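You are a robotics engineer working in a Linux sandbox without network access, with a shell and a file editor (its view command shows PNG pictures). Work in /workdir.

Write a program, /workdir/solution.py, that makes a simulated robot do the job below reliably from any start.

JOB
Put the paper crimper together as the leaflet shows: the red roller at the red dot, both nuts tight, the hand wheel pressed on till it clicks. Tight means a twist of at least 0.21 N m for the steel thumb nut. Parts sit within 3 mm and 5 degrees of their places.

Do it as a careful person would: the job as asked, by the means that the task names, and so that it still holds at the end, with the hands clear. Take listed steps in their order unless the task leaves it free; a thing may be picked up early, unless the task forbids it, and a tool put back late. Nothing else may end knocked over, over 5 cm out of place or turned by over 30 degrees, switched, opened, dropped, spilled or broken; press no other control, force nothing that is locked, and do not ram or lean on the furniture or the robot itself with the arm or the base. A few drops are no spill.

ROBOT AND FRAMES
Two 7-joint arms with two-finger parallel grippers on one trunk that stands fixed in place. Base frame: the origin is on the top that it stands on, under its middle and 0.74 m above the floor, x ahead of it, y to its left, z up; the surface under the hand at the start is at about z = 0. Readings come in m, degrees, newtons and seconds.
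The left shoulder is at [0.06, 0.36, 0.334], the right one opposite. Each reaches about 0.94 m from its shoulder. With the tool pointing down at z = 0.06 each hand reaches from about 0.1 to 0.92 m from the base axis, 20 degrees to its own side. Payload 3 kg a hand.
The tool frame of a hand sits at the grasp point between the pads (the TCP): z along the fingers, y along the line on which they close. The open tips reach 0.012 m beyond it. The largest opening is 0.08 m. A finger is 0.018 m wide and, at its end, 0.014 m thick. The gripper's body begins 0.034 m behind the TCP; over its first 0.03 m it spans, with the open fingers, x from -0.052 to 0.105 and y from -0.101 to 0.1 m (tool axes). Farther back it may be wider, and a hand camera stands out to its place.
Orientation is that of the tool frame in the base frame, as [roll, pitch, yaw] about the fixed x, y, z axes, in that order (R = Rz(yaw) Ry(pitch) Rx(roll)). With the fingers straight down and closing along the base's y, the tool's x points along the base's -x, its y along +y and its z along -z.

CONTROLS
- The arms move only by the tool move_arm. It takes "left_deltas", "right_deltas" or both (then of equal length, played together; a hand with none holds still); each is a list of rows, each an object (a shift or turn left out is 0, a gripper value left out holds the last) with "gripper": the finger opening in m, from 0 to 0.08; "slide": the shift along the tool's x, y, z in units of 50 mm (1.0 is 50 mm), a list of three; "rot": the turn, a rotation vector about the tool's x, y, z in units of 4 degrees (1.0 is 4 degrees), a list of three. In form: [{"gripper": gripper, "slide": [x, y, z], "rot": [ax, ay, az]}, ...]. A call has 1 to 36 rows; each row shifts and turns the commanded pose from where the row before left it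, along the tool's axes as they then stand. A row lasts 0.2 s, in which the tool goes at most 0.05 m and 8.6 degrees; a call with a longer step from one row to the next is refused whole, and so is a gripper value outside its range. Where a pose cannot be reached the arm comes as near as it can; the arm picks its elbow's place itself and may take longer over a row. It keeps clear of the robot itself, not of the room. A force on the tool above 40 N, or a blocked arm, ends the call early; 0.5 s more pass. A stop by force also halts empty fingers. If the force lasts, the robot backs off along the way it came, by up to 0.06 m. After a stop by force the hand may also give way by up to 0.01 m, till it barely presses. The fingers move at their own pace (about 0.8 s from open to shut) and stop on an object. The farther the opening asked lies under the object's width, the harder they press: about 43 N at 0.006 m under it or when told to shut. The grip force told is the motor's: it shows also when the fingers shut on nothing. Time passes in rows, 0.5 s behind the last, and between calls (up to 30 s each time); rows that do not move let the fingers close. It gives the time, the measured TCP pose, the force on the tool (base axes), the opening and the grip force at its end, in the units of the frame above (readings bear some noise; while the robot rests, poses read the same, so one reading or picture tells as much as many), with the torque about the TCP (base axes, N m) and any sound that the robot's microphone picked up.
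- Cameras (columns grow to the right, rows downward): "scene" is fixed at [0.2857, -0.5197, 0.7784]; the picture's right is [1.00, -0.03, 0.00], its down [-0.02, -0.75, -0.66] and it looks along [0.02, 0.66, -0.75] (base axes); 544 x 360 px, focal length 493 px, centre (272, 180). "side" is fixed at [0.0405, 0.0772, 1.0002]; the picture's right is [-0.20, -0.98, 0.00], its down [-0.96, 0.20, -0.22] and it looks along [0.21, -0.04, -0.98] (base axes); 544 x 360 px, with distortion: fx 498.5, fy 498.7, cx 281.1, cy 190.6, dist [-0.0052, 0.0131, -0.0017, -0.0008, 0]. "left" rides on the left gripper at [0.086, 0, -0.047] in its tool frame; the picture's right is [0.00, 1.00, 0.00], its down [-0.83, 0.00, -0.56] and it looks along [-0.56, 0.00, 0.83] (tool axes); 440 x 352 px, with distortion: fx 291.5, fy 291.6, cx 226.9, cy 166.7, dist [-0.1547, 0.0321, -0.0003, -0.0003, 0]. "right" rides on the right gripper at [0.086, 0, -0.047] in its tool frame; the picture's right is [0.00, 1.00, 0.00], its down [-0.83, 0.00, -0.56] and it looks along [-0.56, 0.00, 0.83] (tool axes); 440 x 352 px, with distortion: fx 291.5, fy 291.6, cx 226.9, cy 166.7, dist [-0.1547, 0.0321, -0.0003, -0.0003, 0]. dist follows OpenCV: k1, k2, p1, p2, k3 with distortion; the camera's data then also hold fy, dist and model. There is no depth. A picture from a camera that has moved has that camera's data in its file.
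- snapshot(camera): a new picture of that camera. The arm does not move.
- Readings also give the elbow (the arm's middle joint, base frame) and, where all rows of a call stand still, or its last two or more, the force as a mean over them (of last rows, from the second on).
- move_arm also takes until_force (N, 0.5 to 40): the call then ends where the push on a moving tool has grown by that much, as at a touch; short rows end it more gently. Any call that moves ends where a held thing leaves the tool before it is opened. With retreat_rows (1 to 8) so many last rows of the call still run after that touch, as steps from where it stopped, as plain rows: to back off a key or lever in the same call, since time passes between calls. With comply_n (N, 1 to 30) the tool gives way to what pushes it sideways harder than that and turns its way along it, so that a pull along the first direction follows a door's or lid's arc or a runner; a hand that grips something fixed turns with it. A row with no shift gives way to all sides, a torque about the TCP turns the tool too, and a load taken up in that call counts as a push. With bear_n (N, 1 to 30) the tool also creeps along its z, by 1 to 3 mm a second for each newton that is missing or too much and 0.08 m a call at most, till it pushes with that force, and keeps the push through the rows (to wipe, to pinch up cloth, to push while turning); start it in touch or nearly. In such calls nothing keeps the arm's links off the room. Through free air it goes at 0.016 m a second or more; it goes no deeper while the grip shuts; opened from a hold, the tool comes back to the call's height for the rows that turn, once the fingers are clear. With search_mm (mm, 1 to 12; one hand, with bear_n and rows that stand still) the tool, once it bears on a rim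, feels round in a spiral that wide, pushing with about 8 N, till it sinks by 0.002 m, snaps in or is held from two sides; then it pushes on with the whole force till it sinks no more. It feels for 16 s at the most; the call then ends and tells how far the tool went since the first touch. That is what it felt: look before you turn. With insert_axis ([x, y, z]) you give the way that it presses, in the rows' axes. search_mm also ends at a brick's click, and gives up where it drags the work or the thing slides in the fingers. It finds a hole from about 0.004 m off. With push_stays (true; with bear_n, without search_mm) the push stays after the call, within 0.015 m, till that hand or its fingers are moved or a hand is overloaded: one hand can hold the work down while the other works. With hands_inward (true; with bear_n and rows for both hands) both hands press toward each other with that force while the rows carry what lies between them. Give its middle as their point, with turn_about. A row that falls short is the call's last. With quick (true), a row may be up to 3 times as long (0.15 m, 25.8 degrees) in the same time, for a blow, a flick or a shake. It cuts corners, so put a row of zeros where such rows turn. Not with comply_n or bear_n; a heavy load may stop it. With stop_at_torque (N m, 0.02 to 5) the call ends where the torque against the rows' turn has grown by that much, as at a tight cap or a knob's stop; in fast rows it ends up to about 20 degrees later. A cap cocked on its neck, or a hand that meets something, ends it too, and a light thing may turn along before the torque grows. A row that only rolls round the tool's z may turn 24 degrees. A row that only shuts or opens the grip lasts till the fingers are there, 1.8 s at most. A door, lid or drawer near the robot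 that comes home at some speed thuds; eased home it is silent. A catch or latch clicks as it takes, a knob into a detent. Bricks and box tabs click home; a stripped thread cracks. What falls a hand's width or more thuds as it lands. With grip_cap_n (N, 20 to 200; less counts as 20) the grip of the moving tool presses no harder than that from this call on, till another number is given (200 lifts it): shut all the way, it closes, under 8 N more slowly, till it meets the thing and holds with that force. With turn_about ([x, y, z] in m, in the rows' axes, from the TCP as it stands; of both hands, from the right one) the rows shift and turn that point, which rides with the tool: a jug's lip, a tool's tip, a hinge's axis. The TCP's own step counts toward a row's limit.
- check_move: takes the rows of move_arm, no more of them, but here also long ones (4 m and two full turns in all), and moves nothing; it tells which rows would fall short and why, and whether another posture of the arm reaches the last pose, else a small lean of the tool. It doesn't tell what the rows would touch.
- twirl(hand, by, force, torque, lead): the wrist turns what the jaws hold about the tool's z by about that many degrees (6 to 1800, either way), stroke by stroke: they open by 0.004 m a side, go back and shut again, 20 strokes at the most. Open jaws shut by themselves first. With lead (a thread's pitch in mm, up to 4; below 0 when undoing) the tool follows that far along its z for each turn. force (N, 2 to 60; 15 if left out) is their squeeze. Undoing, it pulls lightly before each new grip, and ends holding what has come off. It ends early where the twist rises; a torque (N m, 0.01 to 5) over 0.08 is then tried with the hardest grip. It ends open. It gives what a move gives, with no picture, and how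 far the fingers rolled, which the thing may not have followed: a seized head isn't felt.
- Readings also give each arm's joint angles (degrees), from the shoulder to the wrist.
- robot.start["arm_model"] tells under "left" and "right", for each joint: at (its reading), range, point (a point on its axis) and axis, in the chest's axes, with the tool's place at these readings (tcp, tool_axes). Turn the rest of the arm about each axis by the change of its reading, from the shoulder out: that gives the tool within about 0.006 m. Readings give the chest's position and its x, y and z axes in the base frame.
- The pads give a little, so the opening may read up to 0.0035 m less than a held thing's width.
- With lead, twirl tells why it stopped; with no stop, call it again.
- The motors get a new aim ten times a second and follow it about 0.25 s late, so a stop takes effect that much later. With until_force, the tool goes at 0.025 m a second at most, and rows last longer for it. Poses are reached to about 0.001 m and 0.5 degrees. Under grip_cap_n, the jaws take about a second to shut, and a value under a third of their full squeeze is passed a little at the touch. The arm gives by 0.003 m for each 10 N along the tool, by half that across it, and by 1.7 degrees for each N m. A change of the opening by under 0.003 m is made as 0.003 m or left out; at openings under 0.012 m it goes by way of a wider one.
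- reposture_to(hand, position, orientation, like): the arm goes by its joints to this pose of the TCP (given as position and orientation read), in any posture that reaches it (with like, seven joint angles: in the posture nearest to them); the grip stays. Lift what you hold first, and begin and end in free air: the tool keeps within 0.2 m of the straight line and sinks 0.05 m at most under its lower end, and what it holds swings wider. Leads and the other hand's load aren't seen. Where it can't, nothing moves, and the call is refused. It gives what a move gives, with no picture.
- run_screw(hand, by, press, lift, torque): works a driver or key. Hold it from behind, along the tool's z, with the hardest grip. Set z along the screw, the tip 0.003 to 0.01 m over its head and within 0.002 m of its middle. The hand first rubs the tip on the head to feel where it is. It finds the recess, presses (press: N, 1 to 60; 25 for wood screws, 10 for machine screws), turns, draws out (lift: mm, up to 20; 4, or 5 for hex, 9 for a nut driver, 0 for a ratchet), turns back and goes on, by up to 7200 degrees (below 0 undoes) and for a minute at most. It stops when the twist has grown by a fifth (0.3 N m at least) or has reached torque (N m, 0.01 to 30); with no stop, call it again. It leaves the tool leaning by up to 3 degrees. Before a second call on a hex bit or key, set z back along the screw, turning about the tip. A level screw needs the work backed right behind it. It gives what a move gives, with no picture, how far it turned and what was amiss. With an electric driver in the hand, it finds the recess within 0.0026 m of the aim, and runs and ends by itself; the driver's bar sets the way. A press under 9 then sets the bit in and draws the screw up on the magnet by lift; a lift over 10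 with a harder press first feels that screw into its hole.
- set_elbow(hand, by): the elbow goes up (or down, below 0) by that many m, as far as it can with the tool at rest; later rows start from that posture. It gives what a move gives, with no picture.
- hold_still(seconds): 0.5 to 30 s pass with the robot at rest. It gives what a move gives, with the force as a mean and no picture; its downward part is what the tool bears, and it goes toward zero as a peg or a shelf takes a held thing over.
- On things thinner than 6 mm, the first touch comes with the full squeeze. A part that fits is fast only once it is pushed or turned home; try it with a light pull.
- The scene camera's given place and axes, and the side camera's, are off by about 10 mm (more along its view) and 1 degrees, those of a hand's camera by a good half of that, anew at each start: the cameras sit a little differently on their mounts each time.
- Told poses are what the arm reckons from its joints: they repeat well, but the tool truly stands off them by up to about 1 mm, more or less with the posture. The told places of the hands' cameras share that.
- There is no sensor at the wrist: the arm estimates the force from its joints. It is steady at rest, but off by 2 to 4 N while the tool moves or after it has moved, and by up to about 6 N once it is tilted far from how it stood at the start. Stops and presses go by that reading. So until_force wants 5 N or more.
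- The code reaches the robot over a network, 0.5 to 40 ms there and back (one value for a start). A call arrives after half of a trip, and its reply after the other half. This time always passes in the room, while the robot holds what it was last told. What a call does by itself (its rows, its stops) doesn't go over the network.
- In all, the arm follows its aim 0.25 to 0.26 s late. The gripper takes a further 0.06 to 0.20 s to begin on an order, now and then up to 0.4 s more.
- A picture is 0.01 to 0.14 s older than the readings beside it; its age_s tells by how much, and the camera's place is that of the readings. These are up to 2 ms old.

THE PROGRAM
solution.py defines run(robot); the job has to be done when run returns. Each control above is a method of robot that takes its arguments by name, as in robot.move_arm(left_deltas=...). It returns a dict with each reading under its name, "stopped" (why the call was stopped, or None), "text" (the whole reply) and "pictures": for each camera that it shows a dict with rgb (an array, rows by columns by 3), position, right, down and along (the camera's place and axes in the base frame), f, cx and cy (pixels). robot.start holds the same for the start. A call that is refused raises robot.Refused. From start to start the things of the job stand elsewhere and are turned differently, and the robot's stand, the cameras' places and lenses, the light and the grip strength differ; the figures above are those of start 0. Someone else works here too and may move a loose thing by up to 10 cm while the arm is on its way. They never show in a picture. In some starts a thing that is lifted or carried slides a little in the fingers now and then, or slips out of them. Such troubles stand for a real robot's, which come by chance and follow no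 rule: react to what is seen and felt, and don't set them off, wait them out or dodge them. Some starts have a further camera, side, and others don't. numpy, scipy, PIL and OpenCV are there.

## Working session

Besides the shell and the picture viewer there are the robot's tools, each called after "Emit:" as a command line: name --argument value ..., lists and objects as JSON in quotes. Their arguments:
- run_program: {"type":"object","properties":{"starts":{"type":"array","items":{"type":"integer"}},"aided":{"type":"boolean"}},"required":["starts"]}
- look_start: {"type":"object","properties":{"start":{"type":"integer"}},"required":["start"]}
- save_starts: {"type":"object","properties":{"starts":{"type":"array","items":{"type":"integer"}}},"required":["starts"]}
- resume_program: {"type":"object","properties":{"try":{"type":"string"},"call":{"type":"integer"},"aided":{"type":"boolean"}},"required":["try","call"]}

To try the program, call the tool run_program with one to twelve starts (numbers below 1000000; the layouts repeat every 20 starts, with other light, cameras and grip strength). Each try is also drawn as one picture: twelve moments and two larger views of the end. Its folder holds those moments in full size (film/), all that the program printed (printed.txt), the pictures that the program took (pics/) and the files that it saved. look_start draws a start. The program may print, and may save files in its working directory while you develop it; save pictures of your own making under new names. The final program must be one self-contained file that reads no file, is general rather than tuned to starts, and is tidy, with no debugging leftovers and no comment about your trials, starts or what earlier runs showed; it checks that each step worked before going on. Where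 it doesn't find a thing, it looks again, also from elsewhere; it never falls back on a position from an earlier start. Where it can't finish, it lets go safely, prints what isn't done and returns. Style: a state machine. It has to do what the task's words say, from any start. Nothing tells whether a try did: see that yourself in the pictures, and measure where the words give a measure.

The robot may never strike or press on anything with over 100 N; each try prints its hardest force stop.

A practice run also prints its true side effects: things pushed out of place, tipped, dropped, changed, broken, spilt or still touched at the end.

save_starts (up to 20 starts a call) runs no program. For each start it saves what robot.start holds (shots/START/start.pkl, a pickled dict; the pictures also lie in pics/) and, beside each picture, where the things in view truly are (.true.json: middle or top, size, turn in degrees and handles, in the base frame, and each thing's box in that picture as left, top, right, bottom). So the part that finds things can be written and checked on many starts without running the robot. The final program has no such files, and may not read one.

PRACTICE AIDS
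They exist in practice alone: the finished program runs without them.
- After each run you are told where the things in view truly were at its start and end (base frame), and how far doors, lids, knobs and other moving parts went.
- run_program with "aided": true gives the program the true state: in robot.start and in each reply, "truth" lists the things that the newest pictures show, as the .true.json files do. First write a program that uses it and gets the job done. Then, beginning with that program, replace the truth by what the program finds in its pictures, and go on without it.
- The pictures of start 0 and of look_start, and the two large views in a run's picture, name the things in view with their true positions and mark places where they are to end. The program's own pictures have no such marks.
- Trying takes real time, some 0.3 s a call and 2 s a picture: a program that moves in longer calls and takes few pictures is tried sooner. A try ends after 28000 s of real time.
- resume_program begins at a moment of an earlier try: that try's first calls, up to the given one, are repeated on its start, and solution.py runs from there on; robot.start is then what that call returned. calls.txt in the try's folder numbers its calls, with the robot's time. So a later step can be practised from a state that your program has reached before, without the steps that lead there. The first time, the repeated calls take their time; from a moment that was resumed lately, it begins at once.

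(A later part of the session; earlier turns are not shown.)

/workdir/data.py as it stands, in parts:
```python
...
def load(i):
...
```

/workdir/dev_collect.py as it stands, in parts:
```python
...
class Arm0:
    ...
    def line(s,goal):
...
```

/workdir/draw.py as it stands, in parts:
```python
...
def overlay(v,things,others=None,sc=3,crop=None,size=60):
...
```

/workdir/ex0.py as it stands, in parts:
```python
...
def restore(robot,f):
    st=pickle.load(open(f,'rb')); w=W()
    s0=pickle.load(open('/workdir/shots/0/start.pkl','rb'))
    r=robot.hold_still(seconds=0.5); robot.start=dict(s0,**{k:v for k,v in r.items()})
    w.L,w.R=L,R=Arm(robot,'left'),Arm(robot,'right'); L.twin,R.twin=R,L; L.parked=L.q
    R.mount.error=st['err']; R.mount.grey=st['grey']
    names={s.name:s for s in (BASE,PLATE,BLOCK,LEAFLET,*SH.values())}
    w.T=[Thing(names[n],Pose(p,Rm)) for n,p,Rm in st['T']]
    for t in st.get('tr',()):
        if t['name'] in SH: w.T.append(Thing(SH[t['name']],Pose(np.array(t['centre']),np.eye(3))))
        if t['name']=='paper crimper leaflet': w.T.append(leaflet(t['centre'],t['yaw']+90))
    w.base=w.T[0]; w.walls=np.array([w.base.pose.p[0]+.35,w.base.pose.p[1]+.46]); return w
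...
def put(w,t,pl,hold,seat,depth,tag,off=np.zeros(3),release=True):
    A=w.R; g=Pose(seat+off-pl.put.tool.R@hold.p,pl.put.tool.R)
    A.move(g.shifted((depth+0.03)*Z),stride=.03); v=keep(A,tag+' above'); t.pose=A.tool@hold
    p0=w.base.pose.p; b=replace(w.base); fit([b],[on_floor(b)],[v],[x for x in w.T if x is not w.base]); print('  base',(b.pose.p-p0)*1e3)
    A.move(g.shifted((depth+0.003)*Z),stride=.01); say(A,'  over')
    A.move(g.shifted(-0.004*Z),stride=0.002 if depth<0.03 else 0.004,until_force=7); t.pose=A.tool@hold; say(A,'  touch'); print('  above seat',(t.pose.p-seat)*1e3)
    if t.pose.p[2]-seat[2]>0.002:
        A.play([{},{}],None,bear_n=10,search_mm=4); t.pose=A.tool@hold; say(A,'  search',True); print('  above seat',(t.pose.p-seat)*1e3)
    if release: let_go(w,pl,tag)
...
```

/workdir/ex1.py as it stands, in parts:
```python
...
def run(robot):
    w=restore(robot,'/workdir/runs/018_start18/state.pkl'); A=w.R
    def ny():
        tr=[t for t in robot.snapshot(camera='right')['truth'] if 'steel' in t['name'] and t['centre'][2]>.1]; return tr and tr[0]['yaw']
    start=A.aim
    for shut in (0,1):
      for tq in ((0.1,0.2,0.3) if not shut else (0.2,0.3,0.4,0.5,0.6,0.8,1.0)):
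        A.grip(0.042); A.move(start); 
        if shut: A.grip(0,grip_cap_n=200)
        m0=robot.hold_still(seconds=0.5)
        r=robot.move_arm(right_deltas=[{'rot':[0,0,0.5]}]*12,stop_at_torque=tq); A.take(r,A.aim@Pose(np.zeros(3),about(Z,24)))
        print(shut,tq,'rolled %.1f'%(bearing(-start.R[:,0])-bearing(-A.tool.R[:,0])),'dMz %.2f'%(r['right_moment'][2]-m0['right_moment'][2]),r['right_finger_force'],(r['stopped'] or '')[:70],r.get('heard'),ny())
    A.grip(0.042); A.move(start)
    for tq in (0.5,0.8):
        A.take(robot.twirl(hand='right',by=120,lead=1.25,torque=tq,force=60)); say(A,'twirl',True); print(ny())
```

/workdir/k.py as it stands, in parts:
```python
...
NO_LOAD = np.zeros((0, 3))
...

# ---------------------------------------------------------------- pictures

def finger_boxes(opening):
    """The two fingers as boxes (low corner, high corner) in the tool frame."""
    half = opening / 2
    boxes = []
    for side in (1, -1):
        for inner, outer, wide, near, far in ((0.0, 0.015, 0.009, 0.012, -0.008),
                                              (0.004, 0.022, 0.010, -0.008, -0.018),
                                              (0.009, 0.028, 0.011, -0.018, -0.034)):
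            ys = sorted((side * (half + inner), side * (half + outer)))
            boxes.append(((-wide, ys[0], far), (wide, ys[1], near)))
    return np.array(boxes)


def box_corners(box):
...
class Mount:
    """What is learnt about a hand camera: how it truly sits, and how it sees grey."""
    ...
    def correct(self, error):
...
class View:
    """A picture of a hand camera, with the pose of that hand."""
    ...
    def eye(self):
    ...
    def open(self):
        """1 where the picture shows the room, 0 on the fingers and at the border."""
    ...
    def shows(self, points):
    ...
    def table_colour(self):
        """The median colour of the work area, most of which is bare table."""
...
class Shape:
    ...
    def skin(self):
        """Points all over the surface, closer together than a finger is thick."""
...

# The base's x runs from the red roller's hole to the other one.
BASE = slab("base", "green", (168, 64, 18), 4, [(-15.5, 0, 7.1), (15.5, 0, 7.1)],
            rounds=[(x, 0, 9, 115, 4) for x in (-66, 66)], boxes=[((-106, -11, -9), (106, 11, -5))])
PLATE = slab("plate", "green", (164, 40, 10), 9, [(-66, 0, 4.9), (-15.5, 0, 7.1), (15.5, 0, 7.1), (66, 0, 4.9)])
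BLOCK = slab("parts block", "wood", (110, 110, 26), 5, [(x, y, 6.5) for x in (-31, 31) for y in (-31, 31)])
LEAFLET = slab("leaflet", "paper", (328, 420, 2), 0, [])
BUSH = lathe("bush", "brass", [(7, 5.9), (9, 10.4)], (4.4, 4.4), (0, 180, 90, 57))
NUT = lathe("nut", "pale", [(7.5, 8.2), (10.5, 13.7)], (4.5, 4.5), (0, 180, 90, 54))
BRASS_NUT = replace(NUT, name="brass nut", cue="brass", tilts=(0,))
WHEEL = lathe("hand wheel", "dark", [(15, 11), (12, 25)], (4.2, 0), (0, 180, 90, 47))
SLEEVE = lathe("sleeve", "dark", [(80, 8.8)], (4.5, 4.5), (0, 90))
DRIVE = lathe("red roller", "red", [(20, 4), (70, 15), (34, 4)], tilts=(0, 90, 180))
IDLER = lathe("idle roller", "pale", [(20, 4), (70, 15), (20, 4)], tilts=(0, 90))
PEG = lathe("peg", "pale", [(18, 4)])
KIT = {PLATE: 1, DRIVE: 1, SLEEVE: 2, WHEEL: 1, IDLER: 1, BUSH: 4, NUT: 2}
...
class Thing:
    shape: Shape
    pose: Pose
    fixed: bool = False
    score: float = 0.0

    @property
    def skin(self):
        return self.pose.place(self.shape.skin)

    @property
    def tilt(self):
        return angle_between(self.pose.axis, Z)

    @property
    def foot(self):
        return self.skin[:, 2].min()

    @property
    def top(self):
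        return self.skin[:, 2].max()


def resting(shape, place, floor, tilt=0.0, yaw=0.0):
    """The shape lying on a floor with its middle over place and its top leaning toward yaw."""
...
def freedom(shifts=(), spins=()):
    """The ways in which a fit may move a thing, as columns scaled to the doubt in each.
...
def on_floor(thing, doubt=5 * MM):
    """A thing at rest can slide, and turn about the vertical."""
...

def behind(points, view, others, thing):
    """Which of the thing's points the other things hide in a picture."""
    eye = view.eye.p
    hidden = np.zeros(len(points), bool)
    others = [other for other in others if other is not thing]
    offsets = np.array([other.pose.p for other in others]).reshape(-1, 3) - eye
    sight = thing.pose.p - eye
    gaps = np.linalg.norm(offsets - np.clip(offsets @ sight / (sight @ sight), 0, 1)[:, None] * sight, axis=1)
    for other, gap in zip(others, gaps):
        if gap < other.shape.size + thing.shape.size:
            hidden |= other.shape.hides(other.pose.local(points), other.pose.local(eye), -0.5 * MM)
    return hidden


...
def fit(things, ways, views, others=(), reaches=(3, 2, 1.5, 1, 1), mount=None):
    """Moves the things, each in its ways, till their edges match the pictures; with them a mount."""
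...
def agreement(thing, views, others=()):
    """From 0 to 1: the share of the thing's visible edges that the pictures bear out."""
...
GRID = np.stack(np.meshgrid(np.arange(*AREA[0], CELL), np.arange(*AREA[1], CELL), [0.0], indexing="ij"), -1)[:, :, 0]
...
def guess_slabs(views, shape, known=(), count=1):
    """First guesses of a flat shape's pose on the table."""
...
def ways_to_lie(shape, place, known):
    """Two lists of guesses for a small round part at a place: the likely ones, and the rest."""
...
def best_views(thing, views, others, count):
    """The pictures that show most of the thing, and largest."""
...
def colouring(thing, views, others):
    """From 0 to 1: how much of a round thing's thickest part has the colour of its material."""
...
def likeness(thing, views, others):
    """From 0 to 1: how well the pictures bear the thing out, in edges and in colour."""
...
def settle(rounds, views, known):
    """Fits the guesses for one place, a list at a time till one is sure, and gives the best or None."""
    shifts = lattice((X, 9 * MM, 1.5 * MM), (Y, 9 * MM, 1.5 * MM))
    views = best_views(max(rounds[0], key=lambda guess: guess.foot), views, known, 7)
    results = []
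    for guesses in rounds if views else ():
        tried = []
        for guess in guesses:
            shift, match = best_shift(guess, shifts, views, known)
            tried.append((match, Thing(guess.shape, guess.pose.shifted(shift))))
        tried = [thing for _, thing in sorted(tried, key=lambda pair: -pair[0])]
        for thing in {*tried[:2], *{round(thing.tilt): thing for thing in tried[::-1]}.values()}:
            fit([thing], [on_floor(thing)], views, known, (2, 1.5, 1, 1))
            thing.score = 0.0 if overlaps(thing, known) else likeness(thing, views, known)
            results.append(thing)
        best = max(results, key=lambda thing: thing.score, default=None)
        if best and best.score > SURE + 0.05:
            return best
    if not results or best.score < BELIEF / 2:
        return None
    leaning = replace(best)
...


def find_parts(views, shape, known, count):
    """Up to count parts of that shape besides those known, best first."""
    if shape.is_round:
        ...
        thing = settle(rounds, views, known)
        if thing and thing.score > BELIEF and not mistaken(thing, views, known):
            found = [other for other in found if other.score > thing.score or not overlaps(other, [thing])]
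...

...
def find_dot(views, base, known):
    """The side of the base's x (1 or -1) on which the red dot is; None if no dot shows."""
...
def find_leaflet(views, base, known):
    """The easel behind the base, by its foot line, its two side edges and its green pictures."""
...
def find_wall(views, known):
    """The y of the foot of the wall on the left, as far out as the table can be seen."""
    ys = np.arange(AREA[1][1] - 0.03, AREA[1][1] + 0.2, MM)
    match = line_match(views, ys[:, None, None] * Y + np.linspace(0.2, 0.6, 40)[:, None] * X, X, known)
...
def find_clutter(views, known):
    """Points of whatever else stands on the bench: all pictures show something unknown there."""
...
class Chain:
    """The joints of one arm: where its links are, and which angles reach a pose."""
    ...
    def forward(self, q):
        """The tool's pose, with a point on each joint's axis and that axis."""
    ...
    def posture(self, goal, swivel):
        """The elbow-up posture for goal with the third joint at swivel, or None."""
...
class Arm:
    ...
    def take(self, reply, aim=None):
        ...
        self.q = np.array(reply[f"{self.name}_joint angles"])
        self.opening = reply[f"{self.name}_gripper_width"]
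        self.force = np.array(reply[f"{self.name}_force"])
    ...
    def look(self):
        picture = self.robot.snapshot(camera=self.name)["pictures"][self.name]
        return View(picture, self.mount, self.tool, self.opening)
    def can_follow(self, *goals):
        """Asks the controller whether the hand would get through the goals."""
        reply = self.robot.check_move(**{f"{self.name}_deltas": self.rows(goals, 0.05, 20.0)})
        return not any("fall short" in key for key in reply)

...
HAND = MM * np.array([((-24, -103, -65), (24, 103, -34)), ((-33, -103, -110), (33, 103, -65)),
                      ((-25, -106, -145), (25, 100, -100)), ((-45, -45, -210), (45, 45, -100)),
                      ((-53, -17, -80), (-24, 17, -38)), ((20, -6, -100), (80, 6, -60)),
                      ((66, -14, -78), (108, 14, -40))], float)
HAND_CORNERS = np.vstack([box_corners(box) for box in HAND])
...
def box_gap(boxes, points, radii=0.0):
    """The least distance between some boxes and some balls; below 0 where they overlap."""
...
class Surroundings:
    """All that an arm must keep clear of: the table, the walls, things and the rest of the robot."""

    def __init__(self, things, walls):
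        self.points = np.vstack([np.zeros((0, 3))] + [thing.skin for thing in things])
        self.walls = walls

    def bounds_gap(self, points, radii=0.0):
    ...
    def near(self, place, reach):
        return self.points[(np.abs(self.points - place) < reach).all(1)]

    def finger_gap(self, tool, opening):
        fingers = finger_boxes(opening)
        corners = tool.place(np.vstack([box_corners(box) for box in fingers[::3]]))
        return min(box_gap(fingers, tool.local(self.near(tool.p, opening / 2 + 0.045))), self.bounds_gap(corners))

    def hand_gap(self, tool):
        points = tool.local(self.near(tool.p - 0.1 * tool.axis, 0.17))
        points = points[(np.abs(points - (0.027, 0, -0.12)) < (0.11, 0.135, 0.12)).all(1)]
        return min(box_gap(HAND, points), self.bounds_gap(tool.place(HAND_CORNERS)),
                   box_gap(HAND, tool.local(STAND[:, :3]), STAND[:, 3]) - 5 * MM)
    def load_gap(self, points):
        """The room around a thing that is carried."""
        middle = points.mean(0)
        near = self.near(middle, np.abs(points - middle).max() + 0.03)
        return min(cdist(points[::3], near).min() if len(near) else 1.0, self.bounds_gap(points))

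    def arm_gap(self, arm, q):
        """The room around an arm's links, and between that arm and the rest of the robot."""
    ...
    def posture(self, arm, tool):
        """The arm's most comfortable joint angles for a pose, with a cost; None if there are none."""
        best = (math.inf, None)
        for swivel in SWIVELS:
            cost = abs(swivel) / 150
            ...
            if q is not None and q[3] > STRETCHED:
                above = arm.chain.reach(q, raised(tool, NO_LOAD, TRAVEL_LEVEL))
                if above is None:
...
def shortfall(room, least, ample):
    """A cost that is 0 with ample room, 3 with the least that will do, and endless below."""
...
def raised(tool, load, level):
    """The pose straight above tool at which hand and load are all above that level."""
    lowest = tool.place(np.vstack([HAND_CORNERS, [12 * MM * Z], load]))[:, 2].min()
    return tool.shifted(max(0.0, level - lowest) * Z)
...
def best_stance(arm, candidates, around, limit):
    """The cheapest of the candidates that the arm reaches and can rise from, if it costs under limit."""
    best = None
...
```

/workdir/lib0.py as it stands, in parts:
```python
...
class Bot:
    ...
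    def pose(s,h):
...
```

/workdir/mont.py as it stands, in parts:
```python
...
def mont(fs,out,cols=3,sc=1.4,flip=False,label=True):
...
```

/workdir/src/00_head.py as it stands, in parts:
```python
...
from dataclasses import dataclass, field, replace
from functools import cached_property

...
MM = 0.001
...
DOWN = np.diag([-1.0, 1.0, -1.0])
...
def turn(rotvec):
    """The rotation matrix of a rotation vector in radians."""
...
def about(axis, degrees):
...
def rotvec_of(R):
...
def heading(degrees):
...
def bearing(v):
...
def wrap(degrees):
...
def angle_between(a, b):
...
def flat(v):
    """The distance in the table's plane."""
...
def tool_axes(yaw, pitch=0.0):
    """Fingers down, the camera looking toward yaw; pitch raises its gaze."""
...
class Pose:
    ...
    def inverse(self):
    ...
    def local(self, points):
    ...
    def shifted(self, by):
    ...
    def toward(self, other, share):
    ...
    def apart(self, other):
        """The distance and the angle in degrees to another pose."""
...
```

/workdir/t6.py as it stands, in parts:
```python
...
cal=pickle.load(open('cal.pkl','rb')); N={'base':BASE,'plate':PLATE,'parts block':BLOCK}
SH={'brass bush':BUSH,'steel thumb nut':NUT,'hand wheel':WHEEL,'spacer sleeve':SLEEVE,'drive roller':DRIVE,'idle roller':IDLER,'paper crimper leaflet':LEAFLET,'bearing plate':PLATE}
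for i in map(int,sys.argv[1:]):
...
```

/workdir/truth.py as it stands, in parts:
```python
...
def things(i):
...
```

```bash
cd /workdir && cat > t8.py <<'E'
from data import *
from draw import overlay
from mont import mont
import sys
np.set_printoptions(precision=1,suppress=True,linewidth=200)
cal=pickle.load(open('cal.pkl','rb'))
names={s.name:s for s in (BASE,PLATE,BLOCK,LEAFLET,BUSH,NUT,WHEEL,SLEEVE,DRIVE,IDLER)}
ims=[]
for i in (9,11,15,17):
    vs,m,tr=load(i)
    for h in m: m[h].correct(cal[i,h][0])
    T=[Thing(names[n],Pose(p,R)) for n,p,R in pickle.load(open(f'v/found{i}.pkl','rb'))[0]]
    x=[t for t in tr if t['name']=='brass bush' and t['tilt']][0]
    K_=[t for t in T if np.linalg.norm(t.pose.p-x['centre'])>0.005]
    b=settle(ways_to_lie(BUSH,np.array(x['centre']),K_),vs,K_)
    V=best_views(b,vs,K_,7)
    print(i,x['centre'],x['yaw'],x['tilt'],b.pose.p*1e3,b.tilt,bearing(b.pose.axis),b.score,colouring(b,V,K_),[round(agreement(b,[v],K_),2) for v in V])
    for v in V[:4]:
        ims.append(overlay(v,[],K_,sc=4,crop=b.pose.p,size=24)); ims.append(overlay(v,[b],K_,sc=4,crop=b.pose.p,size=24))
mont(ims,'v/m.png',8,1)
E
python3 t8.py
```

```text
9 [0.457, 0.019, 0.01] -60.0 90 [456.9  17.9  10.4] 90.0 -150.01200180159358 0.44505966793651885 0.7544482927170596 [np.float64(0.38), np.float64(0.37), np.float64(0.44), np.float64(0.36), np.float64(0.41), np.float64(0.45), np.float64(0.29)]
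11 [0.224, -0.009, 0.009] -123.0 56 [223.5  -8.5   9.3] 57.00000000000001 -97.92404873916558 0.5562379215738535 0.954670978363092 [np.float64(0.52), np.float64(0.54), np.float64(0.51), np.float64(0.51), np.float64(0.42), np.float64(0.51), np.float64(0.58)]
15 [0.183, 0.08, 0.008] -61.0 180 [183.3  79.1   8. ] 180.0 0.009046230252603664 0.5566017025269635 0.946393025855562 [np.float64(0.54), np.float64(0.55), np.float64(0.6), np.float64(0.62), np.float64(0.43), np.float64(0.45), np.float64(0.4)]
17 [0.334, 0.092, 0.01] 94.0 90 [334.5  93.   10.4] 90.0 -175.4808470922979 0.5622622177254836 0.9421012428009786 [np.float64(0.55), np.float64(0.53), np.float64(0.43), np.float64(0.59), np.float64(0.5), np.float64(0.37), np.float64(0.51)]
```

View /workdir/v/m.png

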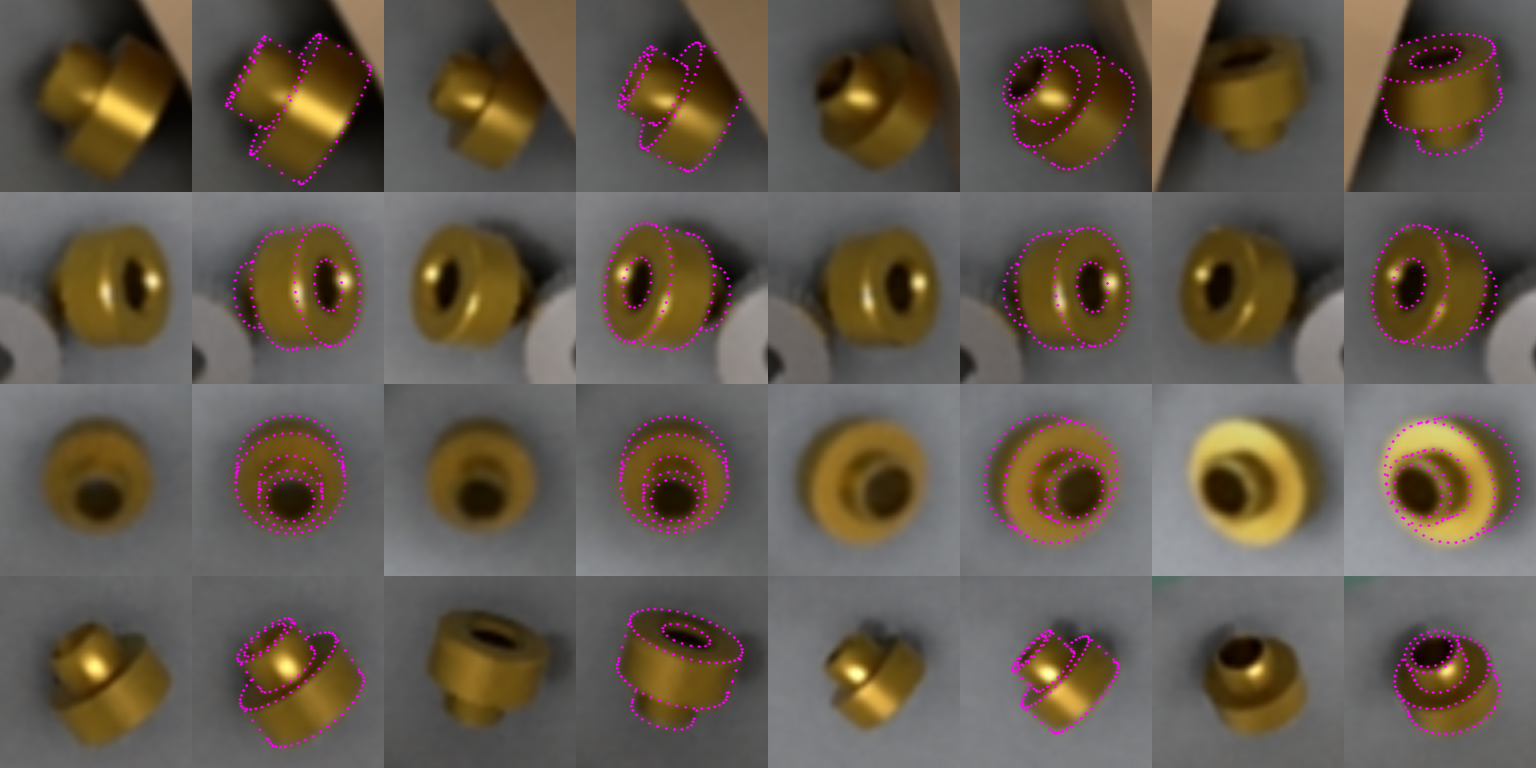

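```bash
cd /workdir && grep -h -i -A1 "twirl\|search" runs/01[5-8]_start18/printed.txt | cut -c1-420 | head -30; echo; tail -n 30 runs/022_start18/printed.txt | cut -c1-300; echo; tail -n 14 runs/021_start18/printed.txt | cut -c1-250
```

```text
  search p [408.5  74.7 111.3] err [0. 0. 0.] [0. 0. 0.] w 40.0 F [ 0.4  0.7 -0.8] | stopped in row 2 (right hand): it sank and bears again, or i
     right joints allow a turn about the tool's z of: [190.0, -210.0] / the right tool went since the first touch: [0.0012, -0.0006, 0.0001] / stopped in row 2 (right hand): it sank and bears again, or is held from two sides; the commanded pose is now the measured one
--
twirl p [408.2   9.5 130.9] err [0. 0. 0.] [0. 0. 0.] w 43.5 F [-0.6  1.2 -0.3] | 
     fingers rolled: 720.0 / strokes: 6
--
twirl p [408.1   8.9 129.6] err [0. 0. 0.] [0. 0. 0.] w 42.9 F [-0.7 -0.2 -0.9] | 
     fingers rolled: 720.0 / strokes: 6
--
twirl p [408.2   9.  125.9] err [0. 0. 0.] [0. 0. 0.] w 41.9 F [ 1.1  1.1 -0.5] | 
     fingers rolled: 720.0 / strokes: 6

0 0.1 rolled 5.3 dMz 0.08 0.0 stopped in row 4 (right hand): the torque grew by the amount asked; th None 11.0
0 0.2 rolled 23.7 dMz -0.14 0.1  None 11.0
0 0.3 rolled 23.7 dMz 0.06 0.0  None 11.0
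1 0.2 rolled 0.3 dMz -0.31 30.3 stopped in row 2 (right hand): the torque grew by the amount asked; th None 10.0
1 0.3 rolled 0.7 dMz -0.08 30.0 stopped in row 2 (right hand): the torque grew by the amount asked; th None 10.0
1 0.4 rolled 23.7 dMz -0.24 30.1  None 7.0
1 0.5 rolled 4.0 dMz 0.12 29.7 stopped in row 4 (right hand): the torque grew by the amount asked; th None 7.0
1 0.6 rolled 23.5 dMz -0.04 30.4  None 6.0
1 0.8 rolled 23.3 dMz 0.18 29.9  None 6.0
1 1.0 rolled 23.5 dMz 0.13 29.9  None 5.0
twirl p [409.1   9.4 126.2] err [0. 0. 0.] [0. 0. 0.] w 42.2 F [-1.5  0.4 -0.7] | 
     fingers rolled: 120.0 / strokes: 3
4.0
twirl p [408.8   9.4 126.1] err [0. 0. 0.] [0. 0. 0.] w 42.2 F [-0.1  0.5  0.1] | 
     fingers rolled: 120.0 / strokes: 2
4.0

open yaw 114.9 lag 0.00 Mz -0.02 sd 0.00 0.0 None 11.0
[{'name': 'steel thumb nut', 'centre': [0.408, 0.009, 0.117], 'size': [0.028, 0.028, 0.018], 'yaw': 11.0, 'tilt': 0, 'foot_top_z': [0.108, 0.126]}] ['right_position', 'right_orientation', 'right_force', 'right_mean force', 'right_moment', 'right_grip
shut yaw 115.0 lag 0.10 Mz 0.01 sd 0.03 29.8 None 11.0
0 yaw 112.7 lag 0.20 Mz 0.15 sd 0.05 29.4 None 9.0
1 yaw 110.4 lag 0.30 Mz 0.23 sd 0.07 30.3 None 8.0
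2 yaw 108.0 lag 0.30 Mz 0.14 sd 0.05 30.6 None 7.0
3 yaw 95.6 lag -0.10 Mz 0.01 sd 0.05 30.2 None 6.0
4 yaw 83.7 lag 0.00 Mz -0.06 sd 0.03 30.9 None 6.0
5 yaw 71.8 lag 0.10 Mz 0.21 sd 0.05 29.7 None 6.0
6 yaw 59.9 lag 0.20 Mz -0.11 sd 0.08 30.1 None 5.0
7 yaw 47.8 lag 0.10 Mz 0.03 sd 0.06 30.3 None 5.0
8 yaw 35.8 lag 0.11 Mz -0.11 sd 0.10 29.9 None 4.0
open yaw 35.8 lag 0.11 Mz -0.13 sd 0.01 0.1 None 4.0
```

```bash
cd /workdir && for r in 015 017 018 019 020; do echo "== $r"; cut -c1-330 runs/${r}_start18/printed.txt | grep -v "refit\|inhand\|  base\|  down\|  shut\|  over\|  open" | tail -n 16; done; ls runs/018_start18
```

```text
== 015
    travel(A,pl.pick.tool,pl.pick.q,Surroundings(w.T,w.walls)); A.grip(pl.pick.opening)
    ~~~~~~^^^^^^^^^^^^^^^^^^^^^^^^^^^^^^^^^^^^^^^^^^^^^^^^^^^^
  File "solution.py", line 919, in travel
    arm.swing_to(end if posture is postures[-1] else arm.chain.forward(posture)[0], posture)
    ~~~~~~~~~~~~^^^^^^^^^^^^^^^^^^^^^^^^^^^^^^^^^^^^^^^^^^^^^^^^^^^^^^^^^^^^^^^^^^^^^^^^^^^^
  File "solution.py", line 679, in swing_to
    self.take(self.robot.reposture_to(hand=self.name, position=goal.p.tolist(),
              ~~~~~~~~~~~~~~~~~~~~~~~^^^^^^^^^^^^^^^^^^^^^^^^^^^^^^^^^^^^^^^^^^
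                                      orientation=orientation.tolist(), like=q.tolist()))
                                      ^^^^^^^^^^^^^^^^^^^^^^^^^^^^^^^^^^^^^^^^^^^^^^^^^^
           ~~~~~~~~~~~~^^
Refused: it found no way there; nothing moved
== 017
== bush3 cost 1.1 hold [ 0.   0.  15.5] yaws 150.0 90.0 pitch 0.0
  touch p [407.9  59.7 125.2] err [0. 0. 0.] [0. 0. 0.] w 19.8 F [-0.2 -1.9  0.4] | stopped in row 11 (right hand): the force on the tool change
  above seat [ 0.06  0.51 -0.  ]
Traceback (most recent call last):
  File "solution.py", line 1007, in run
    seat=at(w,x,z); pl,hold=pick(w,t,seat,tag); put(w,t,pl,hold,seat,d,tag); store(w)
                            ~~~~^^^^^^^^^^^^^^
  File "solution.py", line 979, in pick
    print('==',tag,'cost %.1f'%pl.cost,'hold',pl.hold.p*1e3,'yaws',bearing(-pl.pick.tool.R[:,0]),bearing(-pl.put.tool.R[:,0]),'pitch',angle_between(pl.pick.tool.axis,-Z))
                               ^^^^^^^
AttributeError: 'NoneType' object has no attribute 'cost'
== 018
== nut1 cost 0.4 hold [0.  0.  8.5] yaws 80.0 90.0 pitch 0.0
over p [407.4   8.5 147.6] err [-0.49 -0.9  -0.  ] [-0.   0.2  0.3] w 27.5 F [-0.6  1.3 -0.9] | 
touch p [408.1   9.4 132.9] err [0. 0. 0.] [0. 0. 0.] w 27.5 F [-0.7  1.7  0.6] | stopped in row 9 (right hand): the force on the tool changed
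[408.07   9.37 124.3 ]
twirl p [408.2   9.5 130.9] err [0. 0. 0.] [0. 0. 0.] w 43.5 F [-0.6  1.2 -0.3] | 
     fingers rolled: 720.0 / strokes: 6
0.1309 89.4
twirl p [408.1   8.9 129.6] err [0. 0. 0.] [0. 0. 0.] w 42.9 F [-0.7 -0.2 -0.9] | 
     fingers rolled: 720.0 / strokes: 6
0.1296 88.8
twirl p [408.2   9.  125.9] err [0. 0. 0.] [0. 0. 0.] w 41.9 F [ 1.1  1.1 -0.5] | 
     fingers rolled: 720.0 / strokes: 6
0.1259 88.8
== 019
     fingers rolled: 545.0 / strokes: 8
0.1264 170.70000000000002
== wheel cost 3.6 hold [-3.73  0.   17.32] yaws 19.999999999999996 130.0 pitch 34.99999999999999
over p [404.   64.4 165.5] err [ 0.15 -0.25 -0.4 ] [ 0.31  0.26 -0.1 ] w 50.6 F [-0.4 -1.  -1.2] | 
touch p [404.4  64.7 150.5] err [0.55 0.05 2.6 ] [ 0.15  0.13 -0.1 ] w 50.6 F [-0.6 -2.   3.3] | 
     right joints allow a turn about the tool's z of: [170.0, -170.0]
[408.36  59.96 134.08]
press p [404.5  64.7 150.5] err [0. 0. 0.] [0. 0. 0.] w 50.6 F [-0.5 -1.5  0.2] | stopped in row 5 (right hand): the force on the tool changed
     right joints allow a turn about the tool's z of: [170.0, -170.0] / stopped in row 5 (right hand): the force on the tool changed by as much as was asked; the commanded pose now lies on the row's line, as far along as the tool got
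[408.52  59.93 134.1 ]
press p [404.   65.5 149.3] err [0. 0. 0.] [0. 0. 0.] w 50.6 F [-0.3 -2.2 -0.4] | stopped in row 8 (right hand): the force on the tool changed
     right joints allow a turn about the tool's z of: [170.0, -170.0] / heard: snap / stopped in row 8 (right hand): the force on the tool changed by as much as was asked; the commanded pose now lies on the row's line, as far along as the tool got
[408.    60.71 132.9 ]
press p [404.2  64.9 149.3] err [0. 0. 0.] [0. 0. 0.] w 50.6 F [-0.5 -1.6 -0.1] | stopped in row 10 (right hand): the force on the tool change
     right joints allow a turn about the tool's z of: [170.0, -170.0] / stopped in row 10 (right hand): the force on the tool changed by as much as was asked; the commanded pose now lies on the row's line, as far along as the tool got
[408.22  60.13 132.9 ]
== 020
shut yaw 115.00 aim 114.90 [-0.15, 0.13, -0.04] [-1.4, -0.4, 0.5] 30.4 None
0 yaw 114.10 aim 113.70 [-0.15, 0.16, 0.17] [-0.2, 0.5, -1.2] 29.9 None
1 yaw 113.00 aim 112.50 [-0.19, 0.27, 0.21] [-0.2, 0.3, -1.1] 30.4 None
2 yaw 111.80 aim 111.30 [0.01, 0.01, 0.14] [-1.1, -0.1, -0.7] 30.5 None
3 yaw 110.80 aim 110.10 [-0.08, 0.05, 0.29] [-0.9, 0.0, -0.7] 30.2 None
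4 yaw 109.50 aim 108.90 [-0.07, 0.07, 0.12] [-0.7, 0.2, -0.4] 29.9 None
5 yaw 108.10 aim 107.70 [-0.23, 0.05, 0.11] [-0.2, 0.4, -0.9] 29.9 None
6 yaw 107.00 aim 106.50 [-0.06, -0.04, 0.15] [-0.9, 1.1, -1.0] 29.6 None
7 yaw 105.90 aim 105.30 [-0.17, -0.06, -0.03] [-0.7, 0.8, -0.8] 30.7 None
8 yaw 104.70 aim 104.10 [-0.08, 0.09, 0.03] [-0.7, 0.3, -0.4] 29.9 None
9 yaw 103.50 aim 102.90 [-0.1, -0.08, 0.2] [-0.7, 1.3, -0.7] 30.0 None
10 yaw 102.10 aim 101.70 [-0.26, -0.15, 0.05] [-1.1, 0.4, 0.0] 29.9 None
11 yaw 100.90 aim 100.50 [-0.31, -0.15, -0.05] [-1.2, 0.4, 0.3] 29.6 None
open yaw 100.40 aim 100.50 [-0.28, -0.08, -0.24] [-0.8, 1.3, -0.9] 0.1 None
calls.txt
film
film.png
pics
printed.txt
solution.py
state.pkl
views.pkl
```

```bash
cd /workdir && cut -c1-400 runs/019_start18/printed.txt | head -22; grep -n "twirl" -B3 -A8 runs/019_start18/solution.py | tail -32
```

```text
twirl p [408.6   8.4 126. ] err [0. 0. 0.] [0. 0. 0.] w 41.9 F [-0.9  0.7 -1. ] | the twist at the wrist rose to the torque asked for
     fingers rolled: 326.0 / strokes: 8 / stopped: the twist at the wrist rose to the torque asked for
0.126 114.9
twirl p [408.    9.1 126.4] err [0. 0. 0.] [0. 0. 0.] w 42.2 F [-0.1  1.3 -1.8] | 
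     fingers rolled: 545.0 / strokes: 8
0.1264 170.70000000000002
== wheel cost 3.6 hold [-3.73  0.   17.32] yaws 19.999999999999996 130.0 pitch 34.99999999999999
  refit [0.28 0.4  0.  ] 0.31
  down p [486.3  79.1  30.4] err [-0.45 -0.66  0.07] [-0.08 -0.03  0.06] w 65.0 F [-2.6  1.3 -0.1] | 
  shut p [486.3  79.1  30.2] err [-0.45 -0.66 -0.13] [-0.11  0.07  0.06] w 50.6 F [-2.8  1.4  0.1] | 
  inhand [-0.37 -0.25  0.18] 0.23
over p [404.   64.4 165.5] err [ 0.15 -0.25 -0.4 ] [ 0.31  0.26 -0.1 ] w 50.6 F [-0.4 -1.  -1.2] | 
touch p [404.4  64.7 150.5] err [0.55 0.05 2.6 ] [ 0.15  0.13 -0.1 ] w 50.6 F [-0.6 -2.   3.3] | 
     right joints allow a turn about the tool's z of: [170.0, -170.0]
[408.36  59.96 134.08]
press p [404.5  64.7 150.5] err [0. 0. 0.] [0. 0. 0.] w 50.6 F [-0.5 -1.5  0.2] | stopped in row 5 (right hand): the force on the tool changed
     right joints allow a turn about the tool's z of: [170.0, -170.0] / stopped in row 5 (right hand): the force on the tool changed by as much as was asked; the commanded pose now lies on the row's line, as far along as the tool got
[408.52  59.93 134.1 ]
press p [404.   65.5 149.3] err [0. 0. 0.] [0. 0. 0.] w 50.6 F [-0.3 -2.2 -0.4] | stopped in row 8 (right hand): the force on the tool changed
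     right joints allow a turn about the tool's z of: [170.0, -170.0] / heard: snap / stopped in row 8 (right hand): the force on the tool changed by as much as was asked; the commanded pose now lies on the row's line, as far along as the tool got
[408.    60.71 132.9 ]
press p [404.2  64.9 149.3] err [0. 0. 0.] [0. 0. 0.] w 50.6 F [-0.5 -1.6 -0.1] | stopped in row 10 (right hand): the force on the tool change
1005-    w=restore(robot,'/workdir/runs/018_start18/state.pkl'); A=w.R
1006-    t=nearest(w,NUT,.408,.009); t.pose=Pose(at(w,-66,117),np.eye(3))
1007-    for k in range(2):
1008:        A.take(robot.twirl(hand='right',by=720,lead=1.25,torque=0.3,force=15)); say(A,'twirl',True); print(A.tool.p[2],bearing(-A.tool.R[:,0]))
1009-    A.move(A.aim.shifted(.05*Z)); keep(A,'nut after')
1010-    t=nearest(w,WHEEL,0,0); seat=at(w,-15.5,131.5); tag='wheel'
1011-    pl,hold=pick(w,t,seat,tag)
1012-    g=Pose(seat-pl.put.tool.R@hold.p,pl.put.tool.R); A.move(g.shifted(.05*Z)); keep(A,'wheel above'); A.move(g.shifted(.018*Z),stride=.01); say(A,'over')
1013-    A.move(g,stride=0.002,until_force=6); say(A,'touch',True); print((A.tool@hold).p*1e3); keep(A,'wheel touch'); t.pose=A.tool@hold; store(w)
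1014-    for f in (12,20,30):
1015-        A.move(A.aim.shifted(-.014*Z),stride=0.0015,until_force=f); say(A,'press',True); print((A.tool@hold).p*1e3)
1016-    keep(A,'wheel pressed'); let_go(w,pl,tag)
```

```bash
cd /workdir && cat > src/05_dims.py <<'E'


# ---------------------------------------------------------------- settings

AREA = ((0.09, 0.72), (-0.32, 0.54))    # where parts are looked for
NEAREST_WALLS = (0.65, 0.53)            # kept to until the walls have been seen
LEAFLET_LEAN = 36
FAINT = 0.025                           # the brightness step per pixel from which an edge counts
MOUNT_DOUBT = np.array([5 * MM, 5 * MM, 8 * MM, 0.015, 0.015, 0.015])
SUSPECTED, BELIEVED, SURE = 0.24, 0.38, 0.55    # how well the pictures bear a thing out
CAMERA = np.array([0.086, 0.0, -0.047])
ROBOT_GAP = 20 * MM
TRAVEL_LEVEL = 0.175                    # above the finished crimper
SWIVELS = (0, 15, -15, 30, -30, 50, -50)
STRETCHED = 28                          # the least bend of an elbow
AWKWARD = 5.0                           # the cost from which a grasp is better avoided
NO_POINTS = np.zeros((0, 3))

# The place, the yaw and the elbow's swivel of a hand that is out of the way.
PARKING = {"left": ((0.36, 0.33, 0.62), -90, 15), "right": ((0.34, -0.42, 0.55), 0, 0)}
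# The elbow's swivel, and x, y and yaw of the hand, for the pictures of the whole bench.
ROUNDS = {"left": (25, [(0.34, 0.36, 0), (0.34, 0.17, 0), (0.40, 0.33, -90), (0.46, 0.33, -170), (0.46, 0.15, -170)]),
          "right": (0, [(0.32, -0.15, 0), (0.32, 0.05, 0), (0.32, 0.20, 0), (0.34, 0.17, 90), (0.38, 0.0, 90),
                        (0.38, -0.18, 90), (0.42, -0.12, 180), (0.42, 0.12, 180), (0.38, 0.12, 235)])}
E
sed -i 's/thing.score > BELIEF and not mistaken/thing.score > SUSPECTED and not mistaken/; s/best.score < BELIEF \/ 2/best.score < 0.8 * SUSPECTED/' src/25_find.py
sed -i 's/ys = np.arange(AREA\[1\]\[1\] - 0.03, AREA\[1\]\[1\] + 0.2, MM)/ys = NEAREST_WALLS[1] + np.arange(-0.06, 0.17, MM)/' src/25_find.py
cat > src/45_arm.py <<'E'


class Setback(Exception):
    """A step did not go as planned."""


class Arm:
    """One arm with its hand and its camera."""

    def __init__(self, robot, name):
        start = robot.start
        self.robot, self.name = robot, name
        self.chain = Chain(start["arm_model"][name],
                           Pose(np.array(start["chest position"]), np.array(start["chest axes"]).T))
        self.mount = Mount()
        self.twin = None
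        place, yaw, swivel = PARKING[name]
        self.parked = self.chain.posture(Pose(np.array(place), tool_axes(yaw)), swivel)
        self.home = self.chain.posture(Pose(np.array([0.36, place[1] / 3, 0.36]), DOWN), swivel)
        self.failed = []
        self.heard = ""
        self.take(start)

    def shuns(self, tool):
        """Whether the arm has failed at about this pose before."""
        return any(distance < 15 * MM and angle < 14 for distance, angle in map(tool.apart, self.failed))

    def take(self, reply, asked=None):
        """Notes the readings. The next rows start at the measured place, in the orientation last asked for."""
        self.tool = Pose(np.array(reply[f"{self.name}_position"]),
                         Rotation.from_euler("xyz", reply[f"{self.name}_orientation"], degrees=True).as_matrix())
        self.q = np.array(reply[f"{self.name}_joint angles"])
        self.opening = reply[f"{self.name}_gripper_width"]
        self.stopped = reply.get("stopped")
        self.heard += str(reply.get("heard") or "")
        self.aim = Pose(self.tool.p, asked.R) if asked and asked.apart(self.tool)[1] < 1.0 else self.tool

    def rows(self, goal, stride, sweep=8.0):
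        """The rows of a straight way to the goal."""
        distance, angle = self.aim.apart(goal)
        count = max(1, math.ceil(distance / stride), math.ceil(angle / sweep))
        way = [self.aim.toward(goal, i / count) for i in range(count + 1)]
        steps = [here.inverse() @ there for here, there in itertools.pairwise(way)]
        return [{"slide": (step.p / 0.05).tolist(), "rot": (np.degrees(rotvec_of(step.R)) / 4).tolist()}
                for step in steps]

    def play(self, rows, asked=None, **options):
        self.take(self.robot.move_arm(**{f"{self.name}_deltas": rows}, **options), asked)

    def feel(self, goal, stride, **options):
        """Goes toward the goal till something stops the hand; tells whether something did."""
        rows = self.rows(goal, stride)
        for first in range(0, len(rows), 34):
            self.play(rows[first:first + 34] + [{}] * (first + 34 >= len(rows)), goal, **options)
            if self.stopped:
                return True
        return False

    def move(self, goal, stride=0.045, **options):
        """Goes to the goal, which must be free."""
        if self.feel(goal, stride, **options) or self.tool.apart(goal)[0] > 6 * MM:
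            raise Setback(f"the {self.name} hand did not arrive ({self.stopped or 'it fell short'})")

    def grip(self, opening):
        self.play([{"gripper": float(np.clip(opening, 0.0, 0.08))}], self.aim, grip_cap_n=200)

    def swing_to(self, goal, q):
        """Goes to the goal by the joints, in the posture nearest to q."""
        orientation = Rotation.from_matrix(goal.R).as_euler("xyz", degrees=True)
        self.take(self.robot.reposture_to(hand=self.name, position=goal.p.tolist(),
                                          orientation=orientation.tolist(), like=q.tolist()))
        if self.stopped:
            raise Setback(f"the {self.name} arm was stopped on its way ({self.stopped})")

    def look(self):
        picture = self.robot.snapshot(camera=self.name)["pictures"][self.name]
        return View(picture, self.mount, self.tool, self.opening)

    def can_reach(self, goal):
        """Asks the controller whether the hand would get to the goal in a straight line."""
        reply = self.robot.check_move(**{f"{self.name}_deltas": self.rows(goal, 0.03)})
        return not any("fall short" in key for key in reply)
E
python3 - <<'E'
s=open('src/50_room.py').read()
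s=s.replace('''    def __init__(self, things, walls):
        self.points = np.vstack([np.zeros((0, 3))] + [thing.skin for thing in things])
        self.walls = walls
''','''    def __init__(self, points, walls):
        self.points, self.walls = points, walls
        self.tree = cKDTree(points)
        self.postures = {}
''')
s=s.replace('''        return self.points[(np.abs(self.points - place) < reach).all(1)]
''','''        return self.points[self.tree.query_ball_point(place, reach)]
''')
s=s.replace('''        fingers = finger_boxes(opening)
        corners = tool.place(np.vstack([box_corners(box) for box in fingers[::3]]))
        return min(box_gap(fingers, tool.local(self.near(tool.p, opening / 2 + 0.045))), self.bounds_gap(corners))
''','''        return box_gap(finger_boxes(opening), tool.local(self.near(tool.p - 0.01 * tool.axis, opening / 2 + 0.045)))
''')
s=s.replace('''        points = tool.local(self.near(tool.p - 0.1 * tool.axis, 0.17))
        points = points[(np.abs(points - (0.027, 0, -0.12)) < (0.11, 0.135, 0.12)).all(1)]
''','''        points = tool.local(self.points)
        points = points[(np.abs(points[:, 0] - 0.027) < 0.1) & (np.abs(points[:, 1]) < 0.125)
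                        & (np.abs(points[:, 2] + 0.122) < 0.105)]
''')
s=s.replace('''        middle = points.mean(0)
        near = self.near(middle, np.abs(points - middle).max() + 0.03)
        return min(cdist(points[::3], near).min() if len(near) else 1.0, self.bounds_gap(points))
''','''        return self.tree.query(points[::3], distance_upper_bound=0.05)[0].min(initial=1.0)
''')
s=s.replace('''        best = (math.inf, None)
        for swivel''','''        key = (arm.name, *np.round(tool.p / 0.01), *np.round(tool.R.ravel() * 20))
        if key not in self.postures:
            self.postures[key] = self.best_posture(arm, tool)
        return self.postures[key]

    def best_posture(self, arm, tool):
        best = (math.inf, None)
        for swivel''')
s=s.replace("raised(tool, NO_LOAD, TRAVEL_LEVEL)","raised(tool, NO_POINTS, TRAVEL_LEVEL)")
s=s.replace('''    lowest = tool.place(np.vstack([HAND_CORNERS, [12 * MM * Z], load]))[:, 2].min()''','''    lowest = tool.place(np.vstack([HAND_CORNERS, TIP_CORNERS, load]))[:, 2].min()''')
s=s.replace('''STAND = ''','''TIP_CORNERS = box_corners(finger_boxes(0.0)[0])
STAND = ''')
open('src/50_room.py','w').write(s)
s=open('src/10_view.py').read()
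s=s.replace('''def finger_boxes(''','''@cache
def finger_boxes(''')
open('src/10_view.py','w').write(s)
s=open('src/00_head.py').read()
s=s.replace("from functools import cached_property","from functools import cache, cached_property")
open('src/00_head.py','w').write(s)
s=open('src/15_shapes.py').read()
s=s.replace('''    score: float = 0.0
''','''    score: float = 0.0
    inspected: bool = False
''')
open('src/15_shapes.py','w').write(s)
E
cat > src/55_plan.py <<'E'


# ---------------------------------------------------------------- choosing a grasp

# Where a round part may be held: the height and the radius of a band in mm, and a cost.
BANDS = {BUSH: [(3.5, 10.4, 0)], NUT: [(3.5, 13.7, 0)], WHEEL: [(7.5, 25.5, 0)], SLEEVE: [(33, 8.8, 0), (23, 8.8, 0.5)],
         DRIVE: [(44, 4, 0), (19, 15, 1), (7, 15, 1.3)], IDLER: [(46, 4, 0), (26, 15, 1), (14, 15, 1.3)]}
# Where between the pads it may lie: how far toward the tips and how far across them in mm, and a cost.
SPOTS = [(depth, aside, depth / 15 + abs(aside) / 4 + (depth > 9) * 0.5)
         for depth in (3, 5, 7, 8.5, 10.5) for aside in (0, -3.5, 3.5)]
PITCHES = range(-65, 35, 5)


@dataclass
class Hold:
    """A way to hold a thing: its pose in the tool frame, and those of its poses on the bench that look alike."""

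    pose: Pose
    width: float
    starts: list
    cost: float
    play: float = 3 * MM


@dataclass
class Stance:
    """The hand with a thing in a certain pose: how far it opens there, its joint angles and their cost."""

    thing: Pose
    tool: Pose
    opening: float
    cost: float
    q: np.ndarray = None


@dataclass
class Plan:
    """How one arm takes a thing and where it puts it; goals are all that would do, as (pose, cost)."""

    thing: Thing
    arm: Arm
    hold: Hold
    pick: Stance
    put: Stance
    goals: list
    cost: float


def upright(thing):
    return thing.tilt < 3


def around_the_axis(place, tilt=0.0, step=10):
    """The poses at a place that lean by tilt, toward all sides."""
    return [Pose(place, about(Z, yaw) @ about(Y, tilt)) for yaw in range(0, 360, step)]


def square_holds(thing):
    """The ways to hold a thing so that its pose in the hand is known."""
    shape, pose = thing.shape, thing.pose
    if not shape.is_round:
        starts = [pose, Pose(pose.p, pose.R @ about(Z, 180))]
        return [Hold(Pose(8.5 * MM * Z - along * MM * tool_axes(0, pitch)[0], tool_axes(0, pitch).T),
                     2 * shape.boxes[0, 1, 1], starts, abs(along) / 40 + abs(pitch) / 45)
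                for along, pitch in itertools.product(range(-65, 66, 13), range(-40, 20, 5))]
    if abs(pose.axis[2]) > 0.998:
        tilt = round(thing.tilt / 180) * 180
        leans = [(tilt, around_the_axis(pose.p, tilt))]
    else:
        ends = [pose.axis, -pose.axis] if shape in (SLEEVE, IDLER) and thing.tilt > 60 else [pose.axis]
        leans = [(side * angle_between(axis, Z), [Pose(pose.p, about(Z, bearing(side * axis))
                                                       @ about(Y, side * angle_between(axis, Z)))])
                 for axis in ends for side in (1, -1)]
    holds = []
    for (height, radius, extra), (depth, aside, cost), pitch, (lean, starts) in itertools.product(
            BANDS[shape], SPOTS, PITCHES, leans):
        if radius > 5 or abs(wrap(lean + pitch)) < 20:
            R = tool_axes(0, pitch).T @ about(Y, lean)
            holds.append(Hold(Pose((depth * Z + aside * X - height * R[:, 2]) * MM, R), 2 * radius * MM, starts,
                              extra + cost + abs(pitch) / 45))
    return holds


def straight_holds(thing):
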